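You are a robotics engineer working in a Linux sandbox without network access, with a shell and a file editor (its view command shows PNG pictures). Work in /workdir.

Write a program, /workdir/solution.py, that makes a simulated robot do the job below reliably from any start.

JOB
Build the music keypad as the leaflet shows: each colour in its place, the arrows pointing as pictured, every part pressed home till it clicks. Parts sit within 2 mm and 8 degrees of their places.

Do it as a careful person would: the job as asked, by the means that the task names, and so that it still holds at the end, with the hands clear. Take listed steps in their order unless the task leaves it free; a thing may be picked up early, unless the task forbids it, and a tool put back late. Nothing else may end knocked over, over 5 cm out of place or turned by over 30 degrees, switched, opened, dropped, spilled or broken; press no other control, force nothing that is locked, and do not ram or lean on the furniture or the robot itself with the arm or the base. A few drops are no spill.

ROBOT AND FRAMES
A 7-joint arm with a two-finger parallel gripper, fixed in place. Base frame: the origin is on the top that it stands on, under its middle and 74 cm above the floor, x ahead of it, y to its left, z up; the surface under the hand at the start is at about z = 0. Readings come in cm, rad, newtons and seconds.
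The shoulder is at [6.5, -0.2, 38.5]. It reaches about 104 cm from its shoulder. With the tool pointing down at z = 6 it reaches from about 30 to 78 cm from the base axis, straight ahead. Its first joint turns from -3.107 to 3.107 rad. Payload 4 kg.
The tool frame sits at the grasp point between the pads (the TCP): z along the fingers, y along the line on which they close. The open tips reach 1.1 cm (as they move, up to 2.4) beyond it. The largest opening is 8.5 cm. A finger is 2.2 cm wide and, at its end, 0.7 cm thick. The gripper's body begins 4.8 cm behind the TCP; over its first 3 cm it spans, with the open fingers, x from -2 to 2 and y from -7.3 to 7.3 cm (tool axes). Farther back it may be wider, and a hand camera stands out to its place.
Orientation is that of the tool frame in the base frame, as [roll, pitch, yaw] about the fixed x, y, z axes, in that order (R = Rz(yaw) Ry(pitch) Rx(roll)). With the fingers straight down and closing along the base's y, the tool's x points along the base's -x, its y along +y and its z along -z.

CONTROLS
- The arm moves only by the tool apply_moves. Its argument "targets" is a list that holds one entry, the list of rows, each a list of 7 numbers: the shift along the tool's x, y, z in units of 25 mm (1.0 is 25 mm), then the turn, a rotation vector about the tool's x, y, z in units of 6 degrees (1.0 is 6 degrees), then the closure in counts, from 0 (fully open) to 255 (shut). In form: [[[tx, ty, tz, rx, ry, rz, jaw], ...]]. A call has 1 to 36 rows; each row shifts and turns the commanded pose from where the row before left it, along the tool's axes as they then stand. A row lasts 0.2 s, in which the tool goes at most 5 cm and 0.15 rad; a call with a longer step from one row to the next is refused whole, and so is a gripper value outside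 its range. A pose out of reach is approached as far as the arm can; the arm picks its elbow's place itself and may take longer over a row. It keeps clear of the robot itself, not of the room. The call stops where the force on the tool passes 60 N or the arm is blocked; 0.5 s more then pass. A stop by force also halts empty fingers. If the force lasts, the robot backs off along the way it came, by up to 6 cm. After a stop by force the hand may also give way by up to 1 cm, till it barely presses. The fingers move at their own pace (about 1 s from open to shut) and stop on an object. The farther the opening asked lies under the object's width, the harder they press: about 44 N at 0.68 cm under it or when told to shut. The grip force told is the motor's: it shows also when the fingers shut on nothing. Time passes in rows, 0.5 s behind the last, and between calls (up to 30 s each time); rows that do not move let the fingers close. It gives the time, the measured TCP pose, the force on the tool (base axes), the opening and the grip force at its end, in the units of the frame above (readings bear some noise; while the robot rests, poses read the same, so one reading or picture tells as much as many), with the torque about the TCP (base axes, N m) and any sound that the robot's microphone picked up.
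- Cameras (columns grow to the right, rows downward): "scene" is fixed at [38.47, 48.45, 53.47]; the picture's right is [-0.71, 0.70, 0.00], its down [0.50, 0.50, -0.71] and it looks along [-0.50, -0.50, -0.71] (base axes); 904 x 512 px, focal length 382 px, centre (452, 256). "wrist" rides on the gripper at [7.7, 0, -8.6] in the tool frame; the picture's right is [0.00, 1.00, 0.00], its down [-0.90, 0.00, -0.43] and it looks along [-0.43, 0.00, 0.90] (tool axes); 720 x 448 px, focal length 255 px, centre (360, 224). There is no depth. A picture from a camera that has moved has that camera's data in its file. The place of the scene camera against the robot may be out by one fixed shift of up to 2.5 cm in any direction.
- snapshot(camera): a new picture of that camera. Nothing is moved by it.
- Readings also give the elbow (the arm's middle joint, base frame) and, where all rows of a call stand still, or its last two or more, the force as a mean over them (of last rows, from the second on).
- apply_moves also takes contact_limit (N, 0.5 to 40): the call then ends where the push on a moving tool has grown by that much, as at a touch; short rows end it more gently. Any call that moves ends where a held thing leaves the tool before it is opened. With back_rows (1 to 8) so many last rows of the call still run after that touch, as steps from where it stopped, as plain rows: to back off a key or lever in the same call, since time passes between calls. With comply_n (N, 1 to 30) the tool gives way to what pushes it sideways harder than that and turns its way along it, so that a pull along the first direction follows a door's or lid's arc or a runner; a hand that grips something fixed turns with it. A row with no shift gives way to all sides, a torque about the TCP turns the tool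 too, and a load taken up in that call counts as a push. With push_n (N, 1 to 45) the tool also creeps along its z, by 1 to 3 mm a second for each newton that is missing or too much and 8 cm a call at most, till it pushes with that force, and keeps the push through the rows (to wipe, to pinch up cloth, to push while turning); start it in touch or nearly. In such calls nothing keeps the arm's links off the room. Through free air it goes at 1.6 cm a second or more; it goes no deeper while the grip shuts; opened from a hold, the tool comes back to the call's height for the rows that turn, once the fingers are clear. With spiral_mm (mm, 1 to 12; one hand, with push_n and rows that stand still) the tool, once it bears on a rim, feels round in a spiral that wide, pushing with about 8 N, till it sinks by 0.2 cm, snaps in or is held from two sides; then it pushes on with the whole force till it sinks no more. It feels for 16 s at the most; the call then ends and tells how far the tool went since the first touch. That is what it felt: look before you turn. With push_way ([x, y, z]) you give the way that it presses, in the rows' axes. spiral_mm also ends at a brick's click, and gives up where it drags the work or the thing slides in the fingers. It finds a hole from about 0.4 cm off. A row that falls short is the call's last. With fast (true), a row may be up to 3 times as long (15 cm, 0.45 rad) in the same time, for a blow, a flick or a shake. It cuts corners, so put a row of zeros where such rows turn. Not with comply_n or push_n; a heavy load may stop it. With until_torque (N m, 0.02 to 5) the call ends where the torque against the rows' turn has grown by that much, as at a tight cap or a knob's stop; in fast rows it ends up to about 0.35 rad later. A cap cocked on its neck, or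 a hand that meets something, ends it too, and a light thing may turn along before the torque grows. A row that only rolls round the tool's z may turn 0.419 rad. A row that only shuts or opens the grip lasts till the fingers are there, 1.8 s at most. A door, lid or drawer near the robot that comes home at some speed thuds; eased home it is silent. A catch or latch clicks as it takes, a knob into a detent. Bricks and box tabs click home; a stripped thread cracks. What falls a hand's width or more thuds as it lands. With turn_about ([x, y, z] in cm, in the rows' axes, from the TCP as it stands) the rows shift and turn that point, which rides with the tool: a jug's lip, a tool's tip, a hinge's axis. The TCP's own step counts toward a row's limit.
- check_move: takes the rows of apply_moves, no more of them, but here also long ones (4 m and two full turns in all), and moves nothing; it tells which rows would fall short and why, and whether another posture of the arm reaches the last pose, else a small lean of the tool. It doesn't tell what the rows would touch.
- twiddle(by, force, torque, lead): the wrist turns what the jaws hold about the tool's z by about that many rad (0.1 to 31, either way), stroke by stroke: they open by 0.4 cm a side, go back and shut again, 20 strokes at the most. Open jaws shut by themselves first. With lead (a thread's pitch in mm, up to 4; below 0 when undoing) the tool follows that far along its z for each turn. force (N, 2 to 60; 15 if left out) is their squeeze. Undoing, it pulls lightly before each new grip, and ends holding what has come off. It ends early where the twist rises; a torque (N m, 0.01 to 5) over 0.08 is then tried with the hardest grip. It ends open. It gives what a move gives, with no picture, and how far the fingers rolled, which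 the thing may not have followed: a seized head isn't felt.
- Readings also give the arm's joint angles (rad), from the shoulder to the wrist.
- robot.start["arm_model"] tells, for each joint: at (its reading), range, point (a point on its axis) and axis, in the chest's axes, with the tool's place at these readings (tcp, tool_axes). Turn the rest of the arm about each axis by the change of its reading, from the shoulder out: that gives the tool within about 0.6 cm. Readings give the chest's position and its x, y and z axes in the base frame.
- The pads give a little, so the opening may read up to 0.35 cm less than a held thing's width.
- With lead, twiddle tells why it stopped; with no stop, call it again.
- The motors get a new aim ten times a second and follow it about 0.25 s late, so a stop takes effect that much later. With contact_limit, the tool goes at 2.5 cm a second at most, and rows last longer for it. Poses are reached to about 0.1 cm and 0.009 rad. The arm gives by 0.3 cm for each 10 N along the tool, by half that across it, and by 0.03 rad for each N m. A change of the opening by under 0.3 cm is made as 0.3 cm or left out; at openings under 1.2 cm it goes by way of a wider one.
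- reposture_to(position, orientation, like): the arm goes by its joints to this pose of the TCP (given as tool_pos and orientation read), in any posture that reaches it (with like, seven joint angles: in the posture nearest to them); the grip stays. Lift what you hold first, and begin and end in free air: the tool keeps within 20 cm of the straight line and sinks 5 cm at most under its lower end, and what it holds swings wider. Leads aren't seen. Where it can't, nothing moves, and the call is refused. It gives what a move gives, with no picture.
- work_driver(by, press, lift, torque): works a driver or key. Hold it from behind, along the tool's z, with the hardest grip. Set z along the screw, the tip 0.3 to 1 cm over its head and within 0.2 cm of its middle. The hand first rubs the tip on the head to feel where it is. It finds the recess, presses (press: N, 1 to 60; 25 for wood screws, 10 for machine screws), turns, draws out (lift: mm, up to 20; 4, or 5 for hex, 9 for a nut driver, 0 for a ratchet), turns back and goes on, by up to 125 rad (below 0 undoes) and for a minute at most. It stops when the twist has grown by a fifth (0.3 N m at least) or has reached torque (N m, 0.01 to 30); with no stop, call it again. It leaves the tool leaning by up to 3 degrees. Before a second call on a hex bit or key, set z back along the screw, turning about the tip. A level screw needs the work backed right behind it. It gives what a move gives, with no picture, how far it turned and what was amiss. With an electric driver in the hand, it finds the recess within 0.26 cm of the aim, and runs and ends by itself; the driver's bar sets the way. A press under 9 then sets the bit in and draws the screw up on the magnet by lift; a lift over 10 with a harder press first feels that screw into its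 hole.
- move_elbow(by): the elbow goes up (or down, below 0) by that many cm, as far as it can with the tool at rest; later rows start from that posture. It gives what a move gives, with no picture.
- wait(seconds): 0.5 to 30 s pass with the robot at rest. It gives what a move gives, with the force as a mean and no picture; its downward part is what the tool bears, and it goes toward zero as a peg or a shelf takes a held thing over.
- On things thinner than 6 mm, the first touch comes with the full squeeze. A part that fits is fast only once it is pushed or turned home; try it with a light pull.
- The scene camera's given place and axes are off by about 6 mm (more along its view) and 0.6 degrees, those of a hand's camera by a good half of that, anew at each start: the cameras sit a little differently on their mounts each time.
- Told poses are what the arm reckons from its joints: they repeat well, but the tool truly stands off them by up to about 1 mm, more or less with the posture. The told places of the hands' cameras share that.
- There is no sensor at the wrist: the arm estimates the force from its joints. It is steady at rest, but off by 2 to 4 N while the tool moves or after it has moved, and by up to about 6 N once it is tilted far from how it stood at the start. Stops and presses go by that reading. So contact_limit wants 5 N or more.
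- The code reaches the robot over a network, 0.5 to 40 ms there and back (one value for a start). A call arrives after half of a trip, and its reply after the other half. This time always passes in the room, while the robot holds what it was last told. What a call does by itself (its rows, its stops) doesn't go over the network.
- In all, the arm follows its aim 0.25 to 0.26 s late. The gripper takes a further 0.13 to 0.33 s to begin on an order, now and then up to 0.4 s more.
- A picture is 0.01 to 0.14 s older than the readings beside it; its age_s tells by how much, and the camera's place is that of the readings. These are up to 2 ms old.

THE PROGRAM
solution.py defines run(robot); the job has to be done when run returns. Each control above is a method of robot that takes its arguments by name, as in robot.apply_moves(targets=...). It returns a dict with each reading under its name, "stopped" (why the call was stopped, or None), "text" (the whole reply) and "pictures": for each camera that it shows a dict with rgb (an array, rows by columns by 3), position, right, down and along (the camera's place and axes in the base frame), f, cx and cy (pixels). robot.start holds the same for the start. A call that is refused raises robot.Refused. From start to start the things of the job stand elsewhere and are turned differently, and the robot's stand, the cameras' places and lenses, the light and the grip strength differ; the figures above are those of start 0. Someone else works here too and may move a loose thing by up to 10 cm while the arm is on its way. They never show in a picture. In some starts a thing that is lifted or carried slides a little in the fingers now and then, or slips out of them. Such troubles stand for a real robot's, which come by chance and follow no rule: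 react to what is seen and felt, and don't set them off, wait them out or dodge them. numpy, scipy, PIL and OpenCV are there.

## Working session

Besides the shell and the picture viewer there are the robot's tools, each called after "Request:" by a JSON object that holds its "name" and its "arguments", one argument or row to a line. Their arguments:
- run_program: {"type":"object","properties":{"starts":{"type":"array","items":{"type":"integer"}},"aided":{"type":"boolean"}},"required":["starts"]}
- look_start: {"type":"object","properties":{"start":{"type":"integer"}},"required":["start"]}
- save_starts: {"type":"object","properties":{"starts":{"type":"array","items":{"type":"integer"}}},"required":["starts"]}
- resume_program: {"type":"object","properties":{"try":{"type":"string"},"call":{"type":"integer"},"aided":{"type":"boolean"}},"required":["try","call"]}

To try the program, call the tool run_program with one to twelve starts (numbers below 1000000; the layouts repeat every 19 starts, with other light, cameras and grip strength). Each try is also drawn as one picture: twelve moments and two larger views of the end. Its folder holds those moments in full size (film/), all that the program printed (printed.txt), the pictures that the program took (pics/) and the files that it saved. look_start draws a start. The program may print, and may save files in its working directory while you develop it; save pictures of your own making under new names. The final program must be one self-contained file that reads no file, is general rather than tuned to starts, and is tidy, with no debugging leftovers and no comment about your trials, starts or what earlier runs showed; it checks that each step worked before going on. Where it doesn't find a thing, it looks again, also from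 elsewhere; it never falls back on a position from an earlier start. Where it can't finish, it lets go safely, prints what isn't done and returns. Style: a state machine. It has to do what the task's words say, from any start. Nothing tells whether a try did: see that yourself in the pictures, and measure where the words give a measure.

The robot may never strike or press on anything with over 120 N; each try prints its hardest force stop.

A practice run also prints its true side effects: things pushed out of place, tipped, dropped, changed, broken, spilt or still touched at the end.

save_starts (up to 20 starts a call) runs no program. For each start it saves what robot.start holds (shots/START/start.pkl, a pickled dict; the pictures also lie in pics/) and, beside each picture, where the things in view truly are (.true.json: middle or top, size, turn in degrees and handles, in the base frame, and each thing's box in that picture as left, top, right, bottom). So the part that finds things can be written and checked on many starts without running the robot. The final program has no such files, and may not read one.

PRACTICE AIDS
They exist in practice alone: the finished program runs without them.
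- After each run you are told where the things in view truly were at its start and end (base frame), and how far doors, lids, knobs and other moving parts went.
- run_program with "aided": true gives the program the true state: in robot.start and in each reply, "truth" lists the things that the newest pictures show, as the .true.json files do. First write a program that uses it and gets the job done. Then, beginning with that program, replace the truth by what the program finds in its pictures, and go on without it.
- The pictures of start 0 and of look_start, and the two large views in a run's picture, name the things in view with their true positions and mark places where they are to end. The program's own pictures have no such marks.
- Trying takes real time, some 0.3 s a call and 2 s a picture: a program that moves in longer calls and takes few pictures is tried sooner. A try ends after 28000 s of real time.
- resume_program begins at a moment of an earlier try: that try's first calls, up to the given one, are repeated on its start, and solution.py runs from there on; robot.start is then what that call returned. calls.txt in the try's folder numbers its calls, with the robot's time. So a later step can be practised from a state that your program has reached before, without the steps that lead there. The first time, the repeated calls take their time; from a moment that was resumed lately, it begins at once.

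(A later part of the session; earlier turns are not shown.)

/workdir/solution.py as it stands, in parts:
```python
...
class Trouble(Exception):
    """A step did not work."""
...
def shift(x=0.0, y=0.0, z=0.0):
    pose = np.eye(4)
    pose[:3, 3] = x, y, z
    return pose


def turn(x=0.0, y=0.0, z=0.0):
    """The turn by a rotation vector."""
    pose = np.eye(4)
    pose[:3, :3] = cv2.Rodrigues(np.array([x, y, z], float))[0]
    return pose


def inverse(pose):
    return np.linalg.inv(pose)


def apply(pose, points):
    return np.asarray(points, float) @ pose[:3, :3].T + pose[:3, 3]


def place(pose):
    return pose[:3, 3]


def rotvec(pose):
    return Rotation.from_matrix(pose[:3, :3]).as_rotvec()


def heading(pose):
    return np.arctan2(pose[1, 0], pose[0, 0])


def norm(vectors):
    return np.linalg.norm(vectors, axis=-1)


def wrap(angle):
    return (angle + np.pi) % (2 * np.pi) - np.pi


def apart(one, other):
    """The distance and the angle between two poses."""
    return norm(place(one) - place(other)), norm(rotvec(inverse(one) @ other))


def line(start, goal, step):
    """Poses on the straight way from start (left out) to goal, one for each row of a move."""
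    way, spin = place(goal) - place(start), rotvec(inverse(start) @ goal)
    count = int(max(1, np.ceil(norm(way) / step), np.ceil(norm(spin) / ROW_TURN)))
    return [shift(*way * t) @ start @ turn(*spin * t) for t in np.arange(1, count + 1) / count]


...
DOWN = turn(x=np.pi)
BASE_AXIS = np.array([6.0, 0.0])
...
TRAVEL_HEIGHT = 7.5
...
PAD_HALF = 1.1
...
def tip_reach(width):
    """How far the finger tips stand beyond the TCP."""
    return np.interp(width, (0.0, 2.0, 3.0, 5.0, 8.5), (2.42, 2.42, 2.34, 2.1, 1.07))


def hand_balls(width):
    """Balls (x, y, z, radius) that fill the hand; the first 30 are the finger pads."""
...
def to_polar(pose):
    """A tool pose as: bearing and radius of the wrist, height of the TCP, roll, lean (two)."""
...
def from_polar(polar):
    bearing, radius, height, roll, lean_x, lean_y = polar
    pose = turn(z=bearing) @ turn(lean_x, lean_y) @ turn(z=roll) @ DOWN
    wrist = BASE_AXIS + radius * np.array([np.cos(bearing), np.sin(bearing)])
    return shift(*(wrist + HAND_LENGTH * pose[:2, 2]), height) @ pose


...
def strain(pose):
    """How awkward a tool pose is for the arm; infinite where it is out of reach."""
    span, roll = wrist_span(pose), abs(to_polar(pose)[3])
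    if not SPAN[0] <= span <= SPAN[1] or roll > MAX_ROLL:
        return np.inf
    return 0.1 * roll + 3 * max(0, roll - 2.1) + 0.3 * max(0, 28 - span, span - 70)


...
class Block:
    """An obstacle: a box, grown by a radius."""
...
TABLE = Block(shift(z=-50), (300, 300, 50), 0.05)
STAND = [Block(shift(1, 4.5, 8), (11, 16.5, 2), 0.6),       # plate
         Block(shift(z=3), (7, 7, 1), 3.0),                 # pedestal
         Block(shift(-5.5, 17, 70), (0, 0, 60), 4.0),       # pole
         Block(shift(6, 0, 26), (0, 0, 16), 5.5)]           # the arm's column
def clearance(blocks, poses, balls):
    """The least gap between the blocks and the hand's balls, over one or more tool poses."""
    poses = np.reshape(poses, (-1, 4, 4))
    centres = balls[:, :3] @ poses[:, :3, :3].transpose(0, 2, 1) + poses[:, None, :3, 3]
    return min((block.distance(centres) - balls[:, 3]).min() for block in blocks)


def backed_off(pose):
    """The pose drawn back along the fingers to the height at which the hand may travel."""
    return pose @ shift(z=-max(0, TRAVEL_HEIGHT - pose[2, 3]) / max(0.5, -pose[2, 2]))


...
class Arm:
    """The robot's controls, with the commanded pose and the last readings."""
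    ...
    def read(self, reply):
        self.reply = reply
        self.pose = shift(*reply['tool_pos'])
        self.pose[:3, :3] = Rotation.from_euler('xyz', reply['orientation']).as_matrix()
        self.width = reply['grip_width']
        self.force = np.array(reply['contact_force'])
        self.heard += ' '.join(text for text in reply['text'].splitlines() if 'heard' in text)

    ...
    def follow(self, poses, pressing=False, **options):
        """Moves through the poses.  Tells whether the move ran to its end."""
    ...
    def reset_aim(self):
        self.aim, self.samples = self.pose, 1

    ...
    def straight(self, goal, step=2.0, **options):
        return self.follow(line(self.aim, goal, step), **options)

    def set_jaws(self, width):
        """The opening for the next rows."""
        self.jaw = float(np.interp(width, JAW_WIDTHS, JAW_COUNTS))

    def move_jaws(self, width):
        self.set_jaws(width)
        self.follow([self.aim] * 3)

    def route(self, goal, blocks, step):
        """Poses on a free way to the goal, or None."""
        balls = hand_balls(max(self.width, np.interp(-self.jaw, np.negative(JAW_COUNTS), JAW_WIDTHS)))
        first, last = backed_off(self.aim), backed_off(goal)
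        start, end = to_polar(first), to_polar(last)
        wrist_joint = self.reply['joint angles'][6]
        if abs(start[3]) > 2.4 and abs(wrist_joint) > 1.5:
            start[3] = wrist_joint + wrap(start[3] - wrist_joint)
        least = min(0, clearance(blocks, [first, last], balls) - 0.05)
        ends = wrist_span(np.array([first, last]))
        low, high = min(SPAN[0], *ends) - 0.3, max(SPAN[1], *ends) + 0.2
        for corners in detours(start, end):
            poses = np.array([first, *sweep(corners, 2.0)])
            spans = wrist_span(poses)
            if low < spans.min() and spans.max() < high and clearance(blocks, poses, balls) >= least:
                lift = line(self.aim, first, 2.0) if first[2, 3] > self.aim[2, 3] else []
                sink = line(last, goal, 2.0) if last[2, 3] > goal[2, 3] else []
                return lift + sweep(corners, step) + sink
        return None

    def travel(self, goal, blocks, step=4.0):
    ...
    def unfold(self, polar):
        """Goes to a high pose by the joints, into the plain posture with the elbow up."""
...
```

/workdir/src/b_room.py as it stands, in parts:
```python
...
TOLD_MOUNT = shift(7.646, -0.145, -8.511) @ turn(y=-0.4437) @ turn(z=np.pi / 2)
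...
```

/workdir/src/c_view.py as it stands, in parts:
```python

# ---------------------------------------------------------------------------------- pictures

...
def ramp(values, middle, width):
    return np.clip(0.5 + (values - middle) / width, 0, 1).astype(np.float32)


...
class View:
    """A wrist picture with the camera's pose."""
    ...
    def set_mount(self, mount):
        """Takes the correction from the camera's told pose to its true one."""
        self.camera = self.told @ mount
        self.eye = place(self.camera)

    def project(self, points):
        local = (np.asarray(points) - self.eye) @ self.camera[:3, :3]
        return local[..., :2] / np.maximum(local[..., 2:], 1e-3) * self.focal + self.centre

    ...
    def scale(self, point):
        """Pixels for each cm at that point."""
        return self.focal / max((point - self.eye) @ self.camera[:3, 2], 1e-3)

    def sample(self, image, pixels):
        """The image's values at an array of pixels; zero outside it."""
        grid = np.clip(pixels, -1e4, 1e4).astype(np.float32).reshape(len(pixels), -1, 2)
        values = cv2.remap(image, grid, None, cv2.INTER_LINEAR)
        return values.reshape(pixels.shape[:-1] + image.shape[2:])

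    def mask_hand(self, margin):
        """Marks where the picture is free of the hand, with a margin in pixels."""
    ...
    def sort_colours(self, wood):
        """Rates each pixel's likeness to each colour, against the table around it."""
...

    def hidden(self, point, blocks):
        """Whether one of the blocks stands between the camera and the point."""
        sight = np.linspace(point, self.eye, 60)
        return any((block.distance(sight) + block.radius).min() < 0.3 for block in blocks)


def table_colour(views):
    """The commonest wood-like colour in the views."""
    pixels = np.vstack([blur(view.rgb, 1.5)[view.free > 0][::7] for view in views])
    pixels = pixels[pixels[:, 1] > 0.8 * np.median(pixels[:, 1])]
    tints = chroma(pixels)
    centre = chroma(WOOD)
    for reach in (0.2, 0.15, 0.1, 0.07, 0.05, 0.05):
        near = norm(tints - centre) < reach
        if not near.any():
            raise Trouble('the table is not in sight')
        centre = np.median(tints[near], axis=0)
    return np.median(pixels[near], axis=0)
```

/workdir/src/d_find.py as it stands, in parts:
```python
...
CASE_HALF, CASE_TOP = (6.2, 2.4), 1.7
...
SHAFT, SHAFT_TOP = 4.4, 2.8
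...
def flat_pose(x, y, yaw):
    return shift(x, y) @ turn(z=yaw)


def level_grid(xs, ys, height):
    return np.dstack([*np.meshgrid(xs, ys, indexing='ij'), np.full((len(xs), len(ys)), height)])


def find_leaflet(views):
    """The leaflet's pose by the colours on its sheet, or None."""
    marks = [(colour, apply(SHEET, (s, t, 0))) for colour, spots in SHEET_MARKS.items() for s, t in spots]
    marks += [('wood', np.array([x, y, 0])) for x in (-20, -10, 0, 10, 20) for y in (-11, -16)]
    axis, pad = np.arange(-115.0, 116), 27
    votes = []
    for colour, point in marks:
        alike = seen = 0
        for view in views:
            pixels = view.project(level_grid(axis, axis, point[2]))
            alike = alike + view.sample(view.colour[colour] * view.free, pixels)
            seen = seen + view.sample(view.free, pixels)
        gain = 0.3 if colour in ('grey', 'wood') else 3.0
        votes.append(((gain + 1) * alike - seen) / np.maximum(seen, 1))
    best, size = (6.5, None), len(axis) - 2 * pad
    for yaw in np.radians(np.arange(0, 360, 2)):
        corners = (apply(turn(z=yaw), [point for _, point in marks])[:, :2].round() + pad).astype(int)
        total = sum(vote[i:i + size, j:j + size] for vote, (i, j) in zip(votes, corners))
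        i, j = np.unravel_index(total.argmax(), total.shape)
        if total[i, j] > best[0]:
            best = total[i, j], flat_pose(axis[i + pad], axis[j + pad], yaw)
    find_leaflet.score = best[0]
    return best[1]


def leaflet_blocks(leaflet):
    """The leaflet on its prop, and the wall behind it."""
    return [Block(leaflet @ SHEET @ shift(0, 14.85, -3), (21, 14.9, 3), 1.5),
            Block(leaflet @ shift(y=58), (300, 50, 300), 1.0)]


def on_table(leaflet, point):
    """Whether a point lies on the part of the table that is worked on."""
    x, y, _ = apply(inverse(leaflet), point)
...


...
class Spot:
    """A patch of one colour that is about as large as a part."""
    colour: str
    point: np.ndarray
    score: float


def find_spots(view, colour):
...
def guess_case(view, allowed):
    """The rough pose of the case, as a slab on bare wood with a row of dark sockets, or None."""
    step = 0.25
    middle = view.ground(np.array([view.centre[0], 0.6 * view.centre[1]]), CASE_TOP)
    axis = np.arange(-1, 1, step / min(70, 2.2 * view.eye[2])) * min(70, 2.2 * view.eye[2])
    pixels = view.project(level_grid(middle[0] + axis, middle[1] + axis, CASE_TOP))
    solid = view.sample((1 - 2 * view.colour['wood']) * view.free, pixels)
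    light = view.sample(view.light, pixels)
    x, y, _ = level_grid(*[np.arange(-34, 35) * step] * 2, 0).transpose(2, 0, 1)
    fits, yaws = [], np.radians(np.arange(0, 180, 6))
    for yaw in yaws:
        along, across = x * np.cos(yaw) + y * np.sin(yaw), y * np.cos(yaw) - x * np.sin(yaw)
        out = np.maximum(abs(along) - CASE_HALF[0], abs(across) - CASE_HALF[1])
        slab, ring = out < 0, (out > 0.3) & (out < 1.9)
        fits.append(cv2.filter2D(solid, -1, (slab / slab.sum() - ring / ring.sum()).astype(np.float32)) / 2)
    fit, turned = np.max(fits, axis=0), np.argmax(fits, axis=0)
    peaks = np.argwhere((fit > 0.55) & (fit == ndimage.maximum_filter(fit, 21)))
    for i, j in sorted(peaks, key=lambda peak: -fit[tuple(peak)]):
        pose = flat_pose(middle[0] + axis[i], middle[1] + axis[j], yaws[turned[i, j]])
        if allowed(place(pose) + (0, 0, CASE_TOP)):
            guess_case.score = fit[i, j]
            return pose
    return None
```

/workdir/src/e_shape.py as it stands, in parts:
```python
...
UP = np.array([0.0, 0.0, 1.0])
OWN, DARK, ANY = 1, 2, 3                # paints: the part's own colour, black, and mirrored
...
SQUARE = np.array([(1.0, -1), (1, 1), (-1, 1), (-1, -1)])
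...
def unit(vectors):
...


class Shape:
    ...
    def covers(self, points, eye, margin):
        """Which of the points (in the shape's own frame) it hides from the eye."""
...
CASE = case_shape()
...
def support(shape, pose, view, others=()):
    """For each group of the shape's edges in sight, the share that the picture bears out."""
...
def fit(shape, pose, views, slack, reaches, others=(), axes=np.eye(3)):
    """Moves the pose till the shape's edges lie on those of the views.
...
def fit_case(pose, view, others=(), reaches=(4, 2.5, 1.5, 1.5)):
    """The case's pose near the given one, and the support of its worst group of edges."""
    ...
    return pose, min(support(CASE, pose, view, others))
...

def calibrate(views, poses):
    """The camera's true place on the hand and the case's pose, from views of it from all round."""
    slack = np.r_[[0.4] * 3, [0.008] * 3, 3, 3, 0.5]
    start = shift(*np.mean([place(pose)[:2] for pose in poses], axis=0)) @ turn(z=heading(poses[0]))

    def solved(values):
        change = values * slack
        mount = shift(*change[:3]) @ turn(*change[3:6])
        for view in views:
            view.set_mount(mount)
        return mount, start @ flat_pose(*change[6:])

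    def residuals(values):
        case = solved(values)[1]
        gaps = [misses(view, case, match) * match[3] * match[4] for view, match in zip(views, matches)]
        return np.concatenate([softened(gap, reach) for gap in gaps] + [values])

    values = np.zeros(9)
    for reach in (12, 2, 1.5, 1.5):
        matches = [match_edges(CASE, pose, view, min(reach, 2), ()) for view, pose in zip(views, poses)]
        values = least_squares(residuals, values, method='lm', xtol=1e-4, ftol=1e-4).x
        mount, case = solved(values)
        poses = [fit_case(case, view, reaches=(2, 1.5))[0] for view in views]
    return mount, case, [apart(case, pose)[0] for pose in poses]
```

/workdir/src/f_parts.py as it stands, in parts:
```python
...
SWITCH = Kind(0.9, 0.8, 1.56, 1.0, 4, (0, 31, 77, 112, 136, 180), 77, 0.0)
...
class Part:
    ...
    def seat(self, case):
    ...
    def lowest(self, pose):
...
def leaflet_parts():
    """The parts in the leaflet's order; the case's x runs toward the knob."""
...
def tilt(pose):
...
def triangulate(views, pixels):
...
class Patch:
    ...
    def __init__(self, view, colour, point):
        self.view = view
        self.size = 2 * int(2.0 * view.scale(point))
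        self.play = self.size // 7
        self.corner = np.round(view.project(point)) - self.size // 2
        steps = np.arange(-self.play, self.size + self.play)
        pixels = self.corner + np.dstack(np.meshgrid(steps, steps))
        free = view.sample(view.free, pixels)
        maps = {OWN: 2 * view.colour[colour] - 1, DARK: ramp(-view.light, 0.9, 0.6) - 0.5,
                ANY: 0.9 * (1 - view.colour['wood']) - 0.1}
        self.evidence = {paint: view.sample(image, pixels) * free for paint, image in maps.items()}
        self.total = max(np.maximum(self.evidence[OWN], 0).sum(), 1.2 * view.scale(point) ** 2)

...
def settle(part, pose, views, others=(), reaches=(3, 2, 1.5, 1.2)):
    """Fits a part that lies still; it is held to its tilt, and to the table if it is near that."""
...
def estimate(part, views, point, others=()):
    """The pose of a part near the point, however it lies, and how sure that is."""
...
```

```bash
cd /workdir; python3 - <<'E'
s=open('src/f_parts.py').read()
s=s.replace("""        maps = {OWN: 2 * view.colour[colour] - 1, DARK: ramp(-view.light, 0.9, 0.6) - 0.5,
""","""        own = np.maximum(view.colour[colour], 0.62 * view.colour['grey'])    # gloss looks grey
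        maps = {OWN: 2 * own - 1, DARK: ramp(-view.light, 0.9, 0.6) - 0.5,
""")
s=s.replace("        self.total = max(np.maximum(self.evidence[OWN], 0).sum(), 1.2 * view.scale(point) ** 2)",
"        self.total = max((view.sample(view.colour[colour], pixels) * free).sum(), 1.8 * view.scale(point) ** 2)")
open('src/f_parts.py','w').write(s)
s=open('src/e_shape.py').read()
a=s.index("FLAT = ");b=s.index("def calibrate")
s=s[:a]+'''def fit_case(pose, view, others=(), reaches=(5, 3, 2, 1.5), rise=0.1):
    """The case's pose near the given one, and the support of its worst group of edges."""
    level = flat_pose(*place(pose)[:2], heading(pose))
    pose = fit(CASE, level, [view], (3, 3, rise, 0, 0, 0.5), reaches, others)
    return pose, min(support(CASE, pose, view, others), default=0)


'''+s[b:]
open('src/e_shape.py','w').write(s)
s=open('src/d_find.py').read()
s=s.replace("""    best, size = (6.5, None), len(axis) - 2 * pad""","""    best, size = (0, None), len(axis) - 2 * pad""")
s=s.replace("""    find_leaflet.score = best[0]
    return best[1]
""","""    return best
""").replace('"""The leaflet\'s pose by the colours on its sheet, or None."""','"""The leaflet\'s likeliest pose by the colours on its sheet, behind the votes for it."""')
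s=s.replace("            guess_case.score = fit[i, j]\n","").replace("    light = view.sample(view.light, pixels)\n","")
s=s.replace("as a slab on bare wood with a row of dark sockets, or None","as a slab on bare wood, or None")
s=s.replace("""    axis = np.arange(-1, 1, step / min(70, 2.2 * view.eye[2])) * min(70, 2.2 * view.eye[2])
""","""    reach = min(70, 2 * view.eye[2])
    axis = np.arange(-reach, reach, step)
""")
open('src/d_find.py','w').write(s)
E
cat > src/g_plan.py <<'E'


# ---------------------------------------------------------------------------------- planning

MAX_LEAN = np.radians(56)
JAW_PLAY = 1.3              # how much wider than a part the jaws open to take it


def lean(pose):
    return np.arccos(np.clip(-pose[2, 2], -1, 1))


def bearing(point):
    return np.arctan2(point[1] - BASE_AXIS[1], point[0] - BASE_AXIS[0])


def hovering(pose):
    """The pose lifted straight up to the height at which the hand may travel."""
    return shift(z=max(0, TRAVEL_HEIGHT + 0.01 - pose[2, 3])) @ pose


@dataclass
class Plan:
    """Where the hand takes a part, and where it lets go of it."""
    grip: np.ndarray        # the tool's pose in the part's frame
    turned: np.ndarray      # which way round the part is taken
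    release: np.ndarray     # the tool's pose where the part is set down; None if it is fitted

    def pick(self, pose):
        return pose @ self.turned @ self.grip


def fitting_grips(kind):
    """Grips across the case that leave the part's foot free, a little off the seated neighbour."""
    for slant, side in itertools.product(np.radians((0, 8, -8, 16, -16, 24, -24)), (0, np.pi)):
        yield (shift(0.2, 0, kind.grip + PAD_HALF * abs(np.sin(slant))) @ turn(y=slant)
               @ turn(z=side) @ DOWN @ shift(z=-tip_reach(kind.width)))


def turning_grip(part, slant, before, after, floor):
    """A slanted grip whose pads clear the floor at both tilts of the part, and how much it covers."""
    corners = part.shape.corners()
    xs, zs = np.linspace(-0.6, 0.6, 7), np.linspace(0.15, 0.85, 7) * corners[:, 2].max()
    face = level_grid(xs, zs, 0).reshape(-1, 3)[:, (0, 2, 1)]
    best = 0, None
    for aside, depth in itertools.product(np.linspace(-1, 1, 11), np.arange(-0.4, 0.8, 0.05)):
        tip = shift(*part.middle()) @ turn(y=slant) @ DOWN @ shift(aside, 0, depth)
        ends = apply(tip, [(-PAD_HALF, 0, 0), (PAD_HALF, 0, 0)])
        gaps = [apply(lying, ends)[:, 2].min() - part.lowest(lying) for lying in (before, after)]
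        if gaps[0] > floor and gaps[1] > 0.15 - part.kind.drop:
            x, _, z = apply(inverse(tip), face).T
            covered = np.mean(ramp(-abs(x), -PAD_HALF, 0.3) * ramp(-z, 0, 0.3)) - 0.02 * abs(aside)
            if covered > best[0]:
                best = covered, tip @ shift(z=-tip_reach(part.kind.width))
    return best


class Planner:
    """Chooses poses that the arm can reach and at which the hand is clear of things."""

    def __init__(self, room, things, unreached):
        self.room, self.things, self.unreached = room, things, unreached

    def effort(self, *poses):
        if any(lean(pose) > MAX_LEAN for pose in poses):
            return np.inf
        for pose, failed in itertools.product(poses, self.unreached):
            if norm(place(pose) - place(failed)) < 1.5 and apart(pose, failed)[1] < 0.2:
                return np.inf
        return max(strain(pose) for pose in poses) + 3 * lean(poses[0])

    def is_clear(self, low, high, width, blocks):
        return clearance(self.room + blocks, [low, *line(low, high, 1.0)], hand_balls(width)) > 0

    def viewpoint(self, point, ahead, distances, width, roll, roll_weight=0.3, unlike=None):
        """A pose whose camera sees the point, lying that far ahead of the fingers' line."""
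        choices = []
        for distance, slant, spin in itertools.product(distances, (0, 0.3, 0.55, -0.25, -0.5),
                                                       np.arange(-10, 11) * 0.25):
            pose = (shift(*point) @ turn(z=bearing(point)) @ turn(y=slant) @ turn(z=spin)
                    @ DOWN @ shift(-ahead, 0, -distance))
            eye = place(pose @ TOLD_MOUNT)
            cost = self.effort(pose) + 0.15 * distance + roll_weight * abs(spin - roll)
            if unlike is not None:
                cost += 25 * max(0, 0.33 - norm(unit(eye - point) - unit(unlike - point)))
            if np.isfinite(cost) and pose[2, 3] > TRAVEL_HEIGHT - 1:
                choices.append((cost, pose, eye))
        for _, pose, eye in sorted(choices, key=lambda choice: choice[0]):
            if clearance(self.room, pose, hand_balls(width)) > 0 and not hidden(point, eye, self.room[1:]):
                return pose
        raise Trouble('no place to look from')

    def can_take(self, part, pick):
        return self.is_clear(pick, backed_off(pick), part.kind.width + JAW_PLAY, self.things)

    def fitting(self, part, pose, case):
        """The easiest plan that takes the part from the pose straight to its seat, and its cost."""
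        choices = []
        for grip in fitting_grips(part.kind):
            seated = part.seat(case) @ grip
            cost = self.effort(seated, hovering(seated)) + 6 * lean(seated) - 0.2 * grip[0, 0]
            if np.isfinite(cost) and self.is_clear(seated, hovering(seated), part.kind.width + JAW_PLAY, []):
                for k in range(part.turns):
                    plan = Plan(grip, turn(z=2 * np.pi * k / part.turns), None)
                    pick = plan.pick(pose)
                    if abs(pick[2, 1]) < 0.15:
                        choices.append((cost + self.effort(pick, backed_off(pick)), plan))
        for cost, plan in sorted(choices, key=lambda choice: choice[0]):
            if np.isfinite(cost) and self.can_take(part, plan.pick(pose)):
                return cost, plan
        return np.inf, None

    def placings(self, part, grip, lying, spot):
        """Tool poses that set the part down on the spot as it is to lie, each behind its cost."""
        for yaw in np.arange(24) * np.pi / 12:
            pose = shift(*spot[:2], -part.lowest(lying)) @ turn(z=bearing(spot) + yaw) @ lying
            release = pose @ grip
            sideways = abs(np.sin(yaw)) * (2 * lean(release) + (tilt(lying) > 0.1))
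            cost = self.effort(release, hovering(release)) + sideways
            if np.isfinite(cost):
                yield cost, release, pose

    def moving(self, part, pose, case, spot):
        """The best plan that sets the part down on the spot, better placed for being fitted."""
        choices, grips = [], {}
        floor = 0.2 + max(0, CASE_TOP - part.lowest(pose)) * (0.85 < part.lowest(pose) < 1.5)
        for k in range(part.kind.faces):
            turned = turn(z=2 * np.pi * k / part.kind.faces)
            if abs((pose @ turned)[2, 1]) > 0.15:
                continue
            before = round(np.arctan2(-(pose @ turned)[2, 0], pose[2, 2]), 2)
            side = np.radians(part.kind.side)
            goals = [(0, 0)] + [(side, 4), (-side, 4)] * (abs(before) > 2.1) + [(before, 8)] * (abs(before) > 0.1)
            for (after, steps), slant in itertools.product(goals, np.radians((0, 15, 30, 38, 45, 52))):
                for slant in {slant, -slant}:
                    if abs(wrap(slant - before + after)) > MAX_LEAN:
                        continue
                    key = slant, before, after
                    if key not in grips:
                        grips[key] = turning_grip(part, slant - before, turn(y=before), turn(y=after), floor)
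                    covered, grip = grips[key]
                    if covered < 0.15:
                        continue
                    pick = pose @ turned @ grip
                    cost = self.effort(pick, backed_off(pick)) + steps - 3 * covered
                    if np.isfinite(cost) and self.can_take(part, pick):
                        choices += [(cost + more, Plan(grip, turned, release), placed, steps)
                                    for more, release, placed in self.placings(part, grip, turn(y=after), spot)]
        ahead = Planner(self.room, [], self.unreached)
        for _, plan, placed, steps in sorted(choices, key=lambda choice: choice[0])[:300]:
            if self.is_clear(shift(z=0.6) @ plan.release, hovering(plan.release), part.kind.width + JAW_PLAY, []):
                if steps or ahead.fitting(part, placed @ inverse(plan.turned), case)[1]:
                    return plan
        raise Trouble(f'no way to take the {part.name}')
E
python3 - <<'E'
s=open('/workdir/src/c_view.py').read()
a=s.index("    def hidden(self");b=s.index("def table_colour")
s=s[:a].rstrip()+'''


def hidden(point, eye, blocks):
    """Whether one of the blocks stands between the eye and the point."""
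    sight = np.linspace(point, eye, 60)
    return any((block.distance(sight) + block.radius).min() < 0.3 for block in blocks)


'''+s[b:]
open('/workdir/src/c_view.py','w').write(s)
E
cat > src/h_job.py <<'E'


# ------------------------------------------------------------------------- the state machine

SURVEY_HEIGHT, SURVEY_RADIUS = 35.0, 36.0   # above the leaflet and short of the wall
WORK_MIDDLE = (5, -29, 0)                   # in the leaflet's frame
TOUCH = 6.5                                 # newtons that count as a touch
FULL_PRESS = 50.0
MAX_TROUBLES = 12                           # for each part


class Job:
    """Each state is a method that returns the next state."""

    def __init__(self, robot):
        self.robot, self.arm = robot, Arm(robot)
        self.parts = leaflet_parts()
        self.room = [TABLE, *STAND]
        self.mount, self.calibrated = np.eye(4), False
        self.wood = self.leaflet = self.case = None
        self.overviews, self.spots, self.unreached = [], [], []
        self.part = self.plan = None
        self.views = []                 # the close views of the part
        self.held = None                # the part's pose in the tool frame
        self.troubles = self.misses = 0

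    def run(self):
        state = self.survey
        while state:
            try:
                state = state()
            except (Trouble, self.robot.Refused) as trouble:
                print(f'{state.__name__}: {trouble}')
                self.troubles += 1
                if state == self.give_up:
                    break
                state = self.recover if self.troubles <= MAX_TROUBLES else self.give_up
        missing = [part.name for part in self.parts if not part.home]
        print('Not fitted: ' + ', '.join(missing) if missing else 'The keypad is built.')

    # ---- what the states share

    def picture(self):
        view = View(self.robot.snapshot(camera='wrist')['pictures']['wrist'], self.arm.width)
        view.set_mount(self.mount)
        view.mask_hand(3 if self.calibrated else 12)
        return view

    def look(self):
        view = self.picture()
        view.sort_colours(self.wood)
        self.note_spots(view)
        return view

    def in_sight(self, view, point):
        return on_table(self.leaflet, point) and not hidden(point, view.eye, self.room[1:-1])

    def note_spots(self, view):
        """Replaces what is known of the loose parts wherever the view shows the table."""
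        def shown(point):
            around = view.project(point + 1.5 * np.c_[SQUARE, np.zeros(4)])
            return view.sample(view.free, around).min() > 0.9 and self.in_sight(view, point)

        wanted = {part.colour for part in self.parts if not part.home}
        fresh = [spot for colour in wanted for spot in find_spots(view, colour) if self.in_sight(view, spot.point)]
        if self.held is not None:
            in_hand = view.project(place(view.tool @ self.held))
            fresh = [spot for spot in fresh if norm(view.project(spot.point) - in_hand) > 30]
        for spot in fresh:
            spot.range = norm(spot.point - view.eye)
        for old in self.spots:
            again = [spot for spot in fresh if spot.colour == old.colour and norm(spot.point - old.point) < 2.5]
            if again and old.range < 0.6 * again[0].range:
                again[0].point, again[0].range = old.point, old.range
            if not again and old.colour in wanted and not (shown(old.point) and norm(old.point - view.eye) < 60):
                fresh.append(old)
        self.spots = fresh

    def on_case(self, point, margin=0.0):
        return self.case is not None and (abs(apply(inverse(self.case), point)[:2]) < np.add(CASE_HALF, margin)).all()

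    def seated(self, case=None):
        case = self.case if case is None else case
        return [(part.shape, part.seat(case)) for part in self.parts if part.home]

    def planner(self):
        things = [Block(shift(*spot.point), (0.55, 0.55, 0.3), 0.6) for spot in self.spots
                  if spot.score > 0.6 and not self.on_case(spot.point)
                  and (self.part is None or self.part.pose is None or norm(spot.point - place(self.part.pose)) > 1.9)]
        if self.case is not None:
            things.append(Block(self.case, (*CASE_HALF, CASE_TOP), 0.0))
            things.append(Block(self.case @ shift(SHAFT), (0.3, 0.3, SHAFT_TOP), 0.0))
            things += [Block(seat, (0.7, 0.7, shape.corners()[:, 2].max()), 0.1) for shape, seat in self.seated()]
        return Planner(self.room, things, self.unreached)

    def go(self, goal):
        try:
            self.arm.travel(goal, self.room)
        except Trouble:
            if self.held is None or self.holding():
                self.unreached.append(goal)
            raise

    def look_at(self, point, ahead, distances, roll=None, unlike=None):
        wish = (to_polar(self.arm.aim)[3], 0.3) if roll is None else (roll, 3.0)
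        width = self.arm.width if self.held is not None else 3.2
        if self.held is None:
            self.arm.set_jaws(width)
        self.go(self.planner().viewpoint(point, ahead, distances, width, *wish, unlike))
        return self.look()

    def look_around(self, near=None):
        """Views from high up, first around a point and then all over the table."""
        points = [apply(self.leaflet, (x, y, 0)) for y in (-22, -42) for x in (5, -20, 30)]
        points.sort(key=lambda point: norm(point - (place(self.arm.pose) if near is None else near)))
        for point in points if near is None else [np.r_[near[:2], 0], *points]:
            for roll in (1.7, -1.7) if to_polar(self.arm.aim)[3] > 0 else (-1.7, 1.7):
                try:
                    pose = self.planner().viewpoint(point, 2, (22, 30), self.arm.width, roll, 3.0)
                except Trouble:
                    continue
                self.go(pose)
                yield self.look()

    def holding(self):
        return self.arm.jaw > 250 and self.arm.width > 0.7

    def lift(self):
        if self.arm.pose[2, 3] < TRAVEL_HEIGHT - 0.3:
            self.arm.straight(hovering(self.arm.aim))

    def let_go(self):
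        """Takes the load off the tool, opens the jaws a little and draws them back."""
        arm = self.arm
        arm.follow([shift(z=0.02) @ arm.pose] * 2, pressing=True)
        arm.move_jaws(self.part.kind.width + 0.9)
        self.held = None
        if arm.width < self.part.kind.width + 0.4:
            arm.move_jaws(self.part.kind.width + JAW_PLAY)
        arm.straight(backed_off(arm.aim))

    def touch_down(self, goal, beyond):
        """Sinks slowly to the goal and a little beyond.  Tells whether something was met."""
        return not self.arm.straight(shift(z=-beyond) @ goal, 0.2, pressing=True, contact_limit=TOUCH)

    def bear_down(self, force):
        """Presses down in steps, till a click or till that force.  Tells whether it clicked."""
        arm = self.arm
        for _ in range(12):
            if self.clicked() or arm.force[2] > force - 4:
                break
            if not arm.follow([shift(z=-0.35) @ arm.aim] * 2, pressing=True):
                break
        return self.clicked()

    def clicked(self):
        return 'snap' in self.arm.heard or 'click' in self.arm.heard

    def case_in(self, view):
        """The case's pose in a view, wherever it lies, or None."""
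        guess = guess_case(view, lambda point: self.in_sight(view, point))
        trials = []
        for pose in () if guess is None else (guess, guess @ turn(z=np.pi)):
            try:
                pose, sure = fit_case(pose, view, self.seated(pose), (8, 5, 3), 0.3)
                pose, sure = fit_case(pose, view, self.seated(pose), (2, 1.5), 0.1 if self.calibrated else 0.3)
            except Trouble:
                continue
            trials.append((sure + sum(self.shows_home(view, part, pose) for part in self.parts if part.home), sure, pose))
        _, sure, pose = max(trials, key=lambda trial: trial[0], default=(0, 0, None))
        return pose if sure > 0.5 else None

    def track_case(self, view):
        """Measures the case anew.  Tells whether it is still about where it was."""
        others = self.seated() + ([] if self.held is None else [(self.part.shape, view.tool @ self.held)])
        try:
            pose, sure = fit_case(self.case, view, others)
        except Trouble:
            return False
        self.sure = sure
        if sure > 0.5:
            self.case = pose
        return sure > 0.5

    def shows_home(self, view, part, case):
        """The share of a part's top that has its colour, with the part taken to be in its seat."""
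        top = part.shape.solids[-2 if part.kind is SWITCH else -1][1] * (0.8, 0.8, 1)
        return view.sample(view.colour[part.colour], view.project(apply(part.seat(case), top))).mean()

    def free_spot(self):
        """A bare place on the table, in easy reach and near the hand."""
        choices = []
        for x, y in itertools.product(range(-28, 38, 2), range(-50, -17, 2)):
            point = apply(self.leaflet, (x, y, 0))
            gap = min([norm(spot.point - point) for spot in self.spots if spot.score > 0.5], default=99)
            if gap < 5 or self.on_case(point, 5) or min(block.distance(point + 8 * UP) for block in STAND) < 12:
                continue
            disc = point + level_grid(*[np.linspace(-5.5, 5.5, 45)] * 2, 0)
            rough = []
            for view in self.overviews:
                pixels = view.project(disc)
                if view.sample(view.free, pixels).min() > 0.9 and not hidden(point, view.eye, STAND):
                    rough.append(np.ptp(view.sample(view.light, pixels)))
            choices.append((20 * max(0.25, np.median(rough) if rough else 0.6) + 0.5 * max(0, 8 - gap)
                            + 0.3 * abs(norm(point[:2] - BASE_AXIS) - 47)
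                            + 0.08 * norm(point - place(self.case)), point))
        if not choices:
            raise Trouble('no free place on the table')
        return min(choices, key=lambda choice: choice[0])[1]

    # ---- the states

    def survey(self):
        """Looks over the table from high up, for the leaflet and the loose things."""
        arm = self.arm
        arm.set_jaws(0)
        start = to_polar(arm.pose)
        side = 1 if arm.reply['joint angles'][6] > 0 else -1
        arm.straight(shift(z=SURVEY_HEIGHT - arm.pose[2, 3]) @ arm.aim, 4)
        inward = (SURVEY_RADIUS - start[1]) * np.array([np.cos(start[0]), np.sin(start[0])])
        arm.straight(shift(*inward) @ arm.aim, 4)
        arm.unfold([start[0], SURVEY_RADIUS, SURVEY_HEIGHT, 1.9 * side, 0, 0])

        def overview(toward, roll):
            arm.travel(from_polar([toward, SURVEY_RADIUS, SURVEY_HEIGHT, roll, 0, 0]), self.room)
            self.overviews.append(self.picture())
            if self.wood is not None:
                self.overviews[-1].sort_colours(self.wood)

        for roll in (1.9 * side, 0, -1.9 * side):
            overview(start[0], roll)
        self.wood = table_colour(self.overviews)
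        for view in self.overviews:
            view.sort_colours(self.wood)
        votes, leaflet = find_leaflet(self.overviews)
        for fallback in (0.0, 1.0, -1.0):
            if votes > 28:
                break
            for _ in range(2):
                overview(np.clip(bearing(place(leaflet)), -1.6, 1.6) if votes > 6 else fallback, -1.6 * side)
                side = -side
            side = -side
            votes, leaflet = find_leaflet(self.overviews)
        if votes < 12:
            raise Trouble('the leaflet is not in sight')
        self.leaflet, self.votes = leaflet, votes
        self.room = [TABLE, *STAND, *leaflet_blocks(leaflet)]
        for offset in (-0.3, 0.3):
            overview(bearing(apply(leaflet, WORK_MIDDLE)) + offset * side, -1.6 * side * np.sign(-offset))
        for view in self.overviews:
            self.note_spots(view)
        return self.find_case

    def find_case(self):
        """Finds the case from afar and measures it from near by."""
        known = self.overviews[::-1] if self.case is None else []
        for view in itertools.chain(known, self.look_around(None if self.case is None else place(self.case))):
            guess = guess_case(view, lambda point: self.in_sight(view, point))
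            if guess is None:
                continue
            pose = self.case_in(self.look_at(apply(guess, CASE_TOP * UP), 4, (10, 14, 19)))
            if pose is not None:
                self.case = pose
                if not self.calibrated:
                    return self.calibrate
                return self.next_part if self.held is None else self.carry
            self.case = guess
        raise Trouble('the case is not in sight')

    def calibrate(self):
        """Finds the camera's true place on the hand, by looking at the case from all round."""
        side = 1 if to_polar(self.arm.aim)[3] > 0 else -1
        views, poses = [], []
        for roll, ahead, distance in ((2, 6, 7), (2, 1, 12), (0.7, 7, 8), (-0.7, 2, 7), (-2, 7, 13), (-2, 2, 7)):
            middle = apply(self.case, CASE_TOP * UP)
            view = self.look_at(middle, ahead, (distance, distance + 4, distance + 9), side * roll)
            pose = self.case_in(view)
            if pose is not None:
                self.case = pose
                views.append(view)
                poses.append(pose)
        if len(views) < 4:
            raise Trouble('the case was lost from sight')
        mount, case, errors = calibrate(views, poses)
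        self.errors = errors
        if max(errors) > 0.15:
            raise Trouble('the case moved while it was looked at')
        self.mount, self.case, self.calibrated = mount, case, True
        return self.next_part

    def next_part(self):
        part = next((part for part in self.parts if not part.home), None)
        if part is not self.part:
            self.part, self.troubles, self.unreached = part, 0, []
        self.moves = 0
        return self.seek if part else self.inspect

    def seek(self):
        """Goes through the spots of the part's colour, and looks around if none of them is it."""
        part = self.part
        last = None if part.pose is None else place(part.pose)
        search, part.ruled_out = None, []
        while True:
            spots = [spot for spot in self.spots if spot.colour == part.colour
                     and all(norm(spot.point - point) > 1.5 for point in part.ruled_out)]
            spot = max(spots, key=lambda spot: spot.score - 0.3 * self.on_case(spot.point), default=None)
            if spot is not None and self.measure(spot.point):
                return self.choose
            if spot is not None:
                last = spot.point if last is None else last
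                part.ruled_out.append(spot.point)
                continue
            search = search or self.look_around(last)
            if next(search, None) is None:
                raise Trouble(f'the {part.name} is not in sight')

    def measure(self, point):
        """Looks at a spot from two sides.  Tells whether it is the part, and notes its pose."""
        part, views, pixels = self.part, [], []
        for ahead in (6.5, 0.5):
            view = self.look_at(point, ahead, (6.5, 10, 15), unlike=views[0].eye if views else None)
            near = [spot.point for spot in find_spots(view, part.colour) if norm(spot.point - point) < 3]
            if not near:
                return False
            point = min(near, key=lambda other: norm(other - point))
            views.append(view)
            pixels.append(view.project(point))
        point = triangulate(views, pixels)
        pose, sure = estimate(part, views, point, self.seated())
        self.sure = sure
        rivals = [other for other in self.parts if other.colour == part.colour and other is not part]
        if sure < 0.5 or any(estimate(other, views, point)[1] > sure for other in rivals):
            return False
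        part.pose, self.views = pose, views
        return True

    def choose(self):
        """Plans to fit the part at once or, where that cannot be done, to set it down better."""
        part, planner = self.part, self.planner()
        if norm(place(part.pose) - place(part.seat(self.case))) < 0.35 and tilt(part.pose) < 0.15:
            return self.press
        cost, self.plan = planner.fitting(part, part.pose, self.case)
        if self.plan is None or (cost > 4.5 and not self.moves):
            try:
                self.plan = planner.moving(part, part.pose, self.case, self.free_spot())
            except Trouble:
                if self.plan is None:
                    raise
        return self.grasp

    def grasp(self):
        arm, part, plan = self.arm, self.part, self.plan
        arm.set_jaws(part.kind.width + JAW_PLAY)
        self.go(backed_off(plan.pick(part.pose)))
        view = self.look()
        pose = settle(part, part.pose, [*self.views, view], self.seated())
        self.sure = support(part.shape, pose, view, self.seated())[0]
        if self.sure < 0.45:
            raise Trouble(f'the {part.name} is no longer where it was')
        part.pose = pose
        pick = plan.pick(pose)
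        arm.straight(pick @ shift(z=-2.2))
        if not arm.straight(pick, 0.5, contact_limit=TOUCH + 1) and apart(arm.pose, pick)[0] > 0.3:
            raise Trouble('the fingers met something')
        arm.move_jaws(0)
        if not 0.6 * part.kind.width < arm.width < part.kind.width + 0.2:
            arm.move_jaws(part.kind.width + JAW_PLAY)
            raise Trouble(f'the {part.name} was not gripped')
        view = self.picture()
        self.held = inverse(view.tool) @ pose @ plan.turned
        self.held[:3, :3], self.held[1, 3] = inverse(plan.grip)[:3, :3], 0
        self.grip_width, self.grip_seen = arm.width, self.in_hand(view)
        self.spots = [spot for spot in self.spots if norm(spot.point - place(pose)) > 1.9]
        self.misses = 0
        self.lift()
        return self.carry if plan.release is None else self.set_down

    def in_hand(self, view):
        """The held part's pose in the tool frame, as the view shows it."""
        slack = (0.3, 0.1, 0.0, 0, 0, 0.0)
        pose = fit(self.part.shape, view.tool @ self.held, [view], slack, (3, 2, 1.5, 1.2), axes=view.tool[:3, :3])
        self.sure = support(self.part.shape, pose, view)[0]
        return inverse(view.tool) @ pose

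    def carry(self):
        self.go(hovering(self.part.seat(self.case) @ inverse(self.held)))
        return self.insert

    def insert(self):
        arm, part = self.arm, self.part
        if not self.holding():
            raise Trouble(f'the {part.name} slipped out')
        view = self.look()
        if not self.track_case(view):
            return self.find_case
        self.seen = self.in_hand(view)
        goal = part.seat(self.case) @ inverse(self.held)
        arm.heard = ''
        arm.straight(shift(z=part.kind.entry + 0.4) @ goal, 1.0)
        self.touch_down(goal, 0.6)
        self.height = arm.pose[2, 3] - goal[2, 3]
        if self.bear_down(22) or arm.pose[2, 3] - goal[2, 3] < 0.2:
            part.home = self.bear_down(FULL_PRESS)
            self.let_go()
            return self.verify if part.home else self.press
        self.misses += 1
        arm.follow([shift(z=0.02) @ arm.pose], pressing=True)
        self.lift()
        if self.misses > 3:
            raise Trouble(f'the {part.name} does not go in')
        return self.insert

    def press(self):
        """Presses a part that is in its seat home with the shut fingers."""
        arm, part = self.arm, self.part
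        top = shift(z=2 * part.middle()[2] - part.kind.grip)
        grips = [grip for grip in fitting_grips(part.kind)]
        planner = self.planner()
        goal = min((part.seat(self.case) @ top @ grip for grip in grips),
                   key=lambda pose: planner.effort(pose, hovering(pose)) + 0.1 * apart(pose, arm.aim)[1])
        arm.set_jaws(0)
        self.go(hovering(goal))
        arm.move_jaws(0)
        arm.heard = ''
        self.touch_down(goal, 0.8)
        part.home = self.bear_down(FULL_PRESS) or arm.pose[2, 3] < goal[2, 3] + 0.12
        arm.set_jaws(0)
        self.lift()
        if not part.home:
            raise Trouble(f'the {part.name} does not go home')
        return self.verify

    def verify(self):
        part = self.part
        view = self.look()
        self.track_case(view)
        self.share = self.shows_home(view, part, self.case)
        return self.next_part

    def set_down(self):
        arm, part, release = self.arm, self.part, self.plan.release
        self.go(hovering(release))
        if not self.holding():
            raise Trouble(f'the {part.name} slipped out')
        arm.straight(shift(z=1.2) @ release)
        self.touch_down(release, 0.8)
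        part.pose = arm.pose @ self.held
        self.let_go()
        self.spots.append(Spot(part.colour, apply(part.pose, part.middle()), 1.0))
        self.moves += 1
        if self.moves > 4:
            raise Trouble(f'the {part.name} does not stay upright')
        return self.seek

    def recover(self):
        """Draws back after a step that did not work, and finds where to go on."""
        self.arm.reset_aim()
        if self.leaflet is None:
            return self.survey
        self.lift()
        if self.held is not None and self.holding():
            return self.put_aside
        if self.held is not None:
            self.part.pose, self.held = self.arm.pose @ self.held, None
        return self.next_part if self.calibrated else self.find_case

    def put_aside(self):
        """Sets the held part down as it is, to take it anew."""
        lying = self.arm.pose @ self.held
        lying = turn(z=-heading(lying)) @ shift(*-place(lying)) @ lying
        choices = self.planner().placings(self.part, inverse(self.held), lying, self.free_spot())
        _, self.plan.release, _ = min(choices, key=lambda choice: choice[0])
        return self.set_down

    def inspect(self):
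        self.look_at(apply(self.case, CASE_TOP * UP), 4, (10, 14, 19))
        return None

    def give_up(self):
        self.lift()
        return None


def run(robot):
    Job(robot).run()
E
python3 - <<'E'
s=open('/workdir/src/d_find.py').read()
s=s.replace("    score: float\n","    score: float\n    range: float = 99.0     # from how far it was seen\n")
open('/workdir/src/d_find.py','w').write(s)
E
cat > src/dev_run.py <<'E'


import pickle, time, traceback
class Spy:
    def __init__(s, robot):
        s.r = robot; s.truth = {}; s.Refused = robot.Refused; s.start = robot.start; s.n = 0; s.pics = []; s.maxf = 0; s.upd(robot.start)
    def upd(s, r):
        for t in (r.get('truth') or []): s.truth[t['name'].replace('key ', '').replace('volume ', '')] = t
    def __getattr__(s, k):
        def call(**kw):
            s.n += 1
            r = getattr(s.r, k)(**kw); s.upd(r)
            if k == 'snapshot': return r
            if 'contact_force' in r: s.maxf = max(s.maxf, norm(np.array(r['contact_force'])))
            if r.get('stopped') or 'heard' in r['text'] or 'reach' in r['text'] or (k == 'apply_moves' and norm(np.array(r['contact_force'])) > 6):
                log('     #%d' % s.n, k, r.get('tool_pos'), r.get('contact_force'), r.get('grip_width'), (r.get('stopped') or '')[:60], [l for l in r['text'].splitlines() if 'heard' in l or 'reach' in l])
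            return r
        return call
LOG = open('log.txt', 'w')
np.set_printoptions(suppress=True, linewidth=200, precision=3)
def log(*a):
    print(*[round(float(x), 3) if isinstance(x, (float, np.floating)) else x for x in a], file=LOG, flush=True)
SUM = []
class Dev(Job):
    def picture(self):
        v = Job.picture(self); sp = self.robot
        sp.pics.append(dict(n=sp.n, state=self.state, part=self.part and self.part.name, held=self.held, case=self.case, pose=self.part and self.part.pose, mount=self.mount, wood=self.wood, width=v.width, truth=dict(sp.truth), home=[p.name for p in self.parts if p.home], leaflet=self.leaflet))
        return v
    def terr(self, pose, tool):
        t = self.robot.truth.get(self.part.name)
        if not t: return ''
        return tool[:3, :3].T @ (apply(pose, self.part.middle()) - t['centre'])
def wrapstate(name):
    f = getattr(Job, name)
    def g(self):
        self.state = name; log(name, '#%d' % self.robot.n, self.part and self.part.name, 't', self.arm.reply['t'])
        if name in HOOK: HOOK[name](self)
        try: r = f(self)
        except (Trouble, self.robot.Refused) as e: log('  TROUBLE', e); SUM.append(f'{name}:{e}'); raise
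        G = lambda k: getattr(self, k, None)
        if name == 'survey': log('  votes', self.votes, len(self.overviews), place(self.leaflet), np.degrees(heading(self.leaflet)))
        if name == 'calibrate': log('  ', place(self.mount), rotvec(self.mount), np.round(self.errors, 2), place(self.case))
        if name == 'seek': log('  sure', self.sure, place(self.part.pose), 'tilt', np.degrees(tilt(self.part.pose)), 'out', len(self.part.ruled_out), self.terr(self.part.pose, np.eye(4)))
        if name == 'choose' and self.plan: log('  pick', to_polar(self.plan.pick(self.part.pose)), 'to', to_polar(self.plan.release if self.plan.release is not None else self.part.seat(self.case) @ self.plan.grip), 'FIT' if self.plan.release is None else 'MOVE')
        if name == 'grasp': log('  w', self.grip_width, 'held', place(self.held), 'seen', place(self.grip_seen) - place(self.held), 'sure', self.sure)
        if name == 'insert' and r != self.find_case:
            log('  seen', place(self.seen) - place(self.grip_seen), 'sure', self.sure, 'height', self.height, '->', r.__name__)
            if r != self.verify: SUM.append(f'{self.part.name}>{r.__name__}')
        if name == 'verify': log('  share', G('share'), 'case', self.sure, place(self.case))
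        if name == 'set_down': SUM.append(f'{self.part.name} set down')
        return r
    g.__name__ = name; setattr(Dev, name, g)
HOOK = {}
for n in 'survey find_case calibrate seek choose grasp carry insert press verify set_down recover put_aside inspect give_up'.split(): wrapstate(n)
def run(robot):
    sp = Spy(robot); job = Dev(sp); t = time.process_time()
    try: job.run()
    except Exception: traceback.print_exc(); log(traceback.format_exc())
    print([s for s in SUM if ':' not in s], 'calls', sp.n, 'pics', len(sp.pics), 't', job.arm.reply['t'], 'cpu', round(time.process_time() - t), 'maxf', round(sp.maxf))
    pickle.dump(sp.pics, open('log.pkl', 'wb'))
E
cat > mk.sh <<'E'
#!/bin/bash
cd /workdir; cat src/[a-z]_*.py "$@" > solution.py; python3 -m py_compile solution.py && (python3 -m pyflakes solution.py 2>/dev/null | head)
E
chmod +x mk.sh; ./mk.sh src/dev_run.py
```

```text
(no output)
```

Request:
{"name": "run_program", "arguments": {
  "starts": [7],
  "aided": true
}}

```text
start 7: the program ran to its end; ended at 151 s after 121 calls; force stops 0; side effects: none; picture: runs/016_start7/film.png
truly, at the start (base frame, cm): keypad case middle [57.3, 6.4, 1.4], turned 21.0 degrees; blue key switch middle [51.0, -3.1, 0.9], turned 99.0 degrees; teal key cap middle [72.3, 12.6, 0.5], turned -179.0 degrees; red key switch middle [68.4, -1.9, 0.9], turned 67.0 degrees; white key cap middle [54.5, -9.8, 0.5], turned -62.0 degrees; yellow key switch middle [69.2, 8.6, 0.9], turned -107.0 degrees; pink key cap middle [75.6, -5.2, 0.5], turned 46.0 degrees; green key switch middle [38.3, 12.6, 0.9], turned 83.0 degrees; orange key cap middle [48.8, -16.1, 0.5], turned -75.0 degrees; volume knob middle [55.1, -4.1, 0.8], turned -68.0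 degrees; switch holder middle [39.9, 2.7, 0.4], turned 0.0 degrees; keypad leaflet middle [50.2, 29.4, 13.3], turned 0.0 degrees
truly, at the end (base frame, cm): keypad case middle [57.4, 6.4, 1.4], turned 21.0 degrees; blue key switch middle [53.5, 5.0, 1.8], turned 111.0 degrees; teal key cap middle [72.3, 12.6, 0.5], turned -179.0 degrees; red key switch middle [55.3, 5.6, 1.8], turned 111.0 degrees; white key cap middle [54.5, -9.8, 0.5], turned -62.0 degrees; yellow key switch middle [57.1, 6.3, 1.8], turned -69.0 degrees; pink key cap middle [75.6, -5.2, 0.5], turned 46.0 degrees; green key switch middle [58.9, 7.0, 1.8], turned 111.0 degrees; orange key cap middle [48.8, -16.1, 0.5], turned -75.0 degrees; volume knob middle [55.1, -4.1, 0.8], turned -68.0 degrees; keypad leaflet middle [50.2, 29.4, 13.3], turned 0.0 degrees; switch holder middle [39.9, 2.7, 0.4], turned 0.0 degrees
Traceback (most recent call last):
  File "solution.py", line 1628, in run
    try: job.run()
         ~~~~~~~^^
  File "solution.py", line 1117, in run
    state = state()
  File "solution.py", line 1609, in g
    try: r = f(self)
             ~^^^^^^
  File "solution.py", line 1431, in choose
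    self.plan = planner.moving(part, part.pose, self.case, self.free_spot())
                ~~~~~~~~~~~~~~^^^^^^^^^^^^^^^^^^^^^^^^^^^^^^^^^^^^^^^^^^^^^^
  File "solution.py", line 1065, in moving
    goals = [(0, 0)] + [(side, 4), (-side, 4)] * (abs(before) > 2.1) + [(before, 8)] * (abs(before) > 0.1)
                       ~~~~~~~~~~~~~~~~~~~~~~~~^~~~~~~~~~~~~~~~~~~~~
TypeError: can't multiply sequence by non-int of type 'numpy.bool'
[] calls 121 pics 39 t 150.9 cpu 22 maxf 27
```

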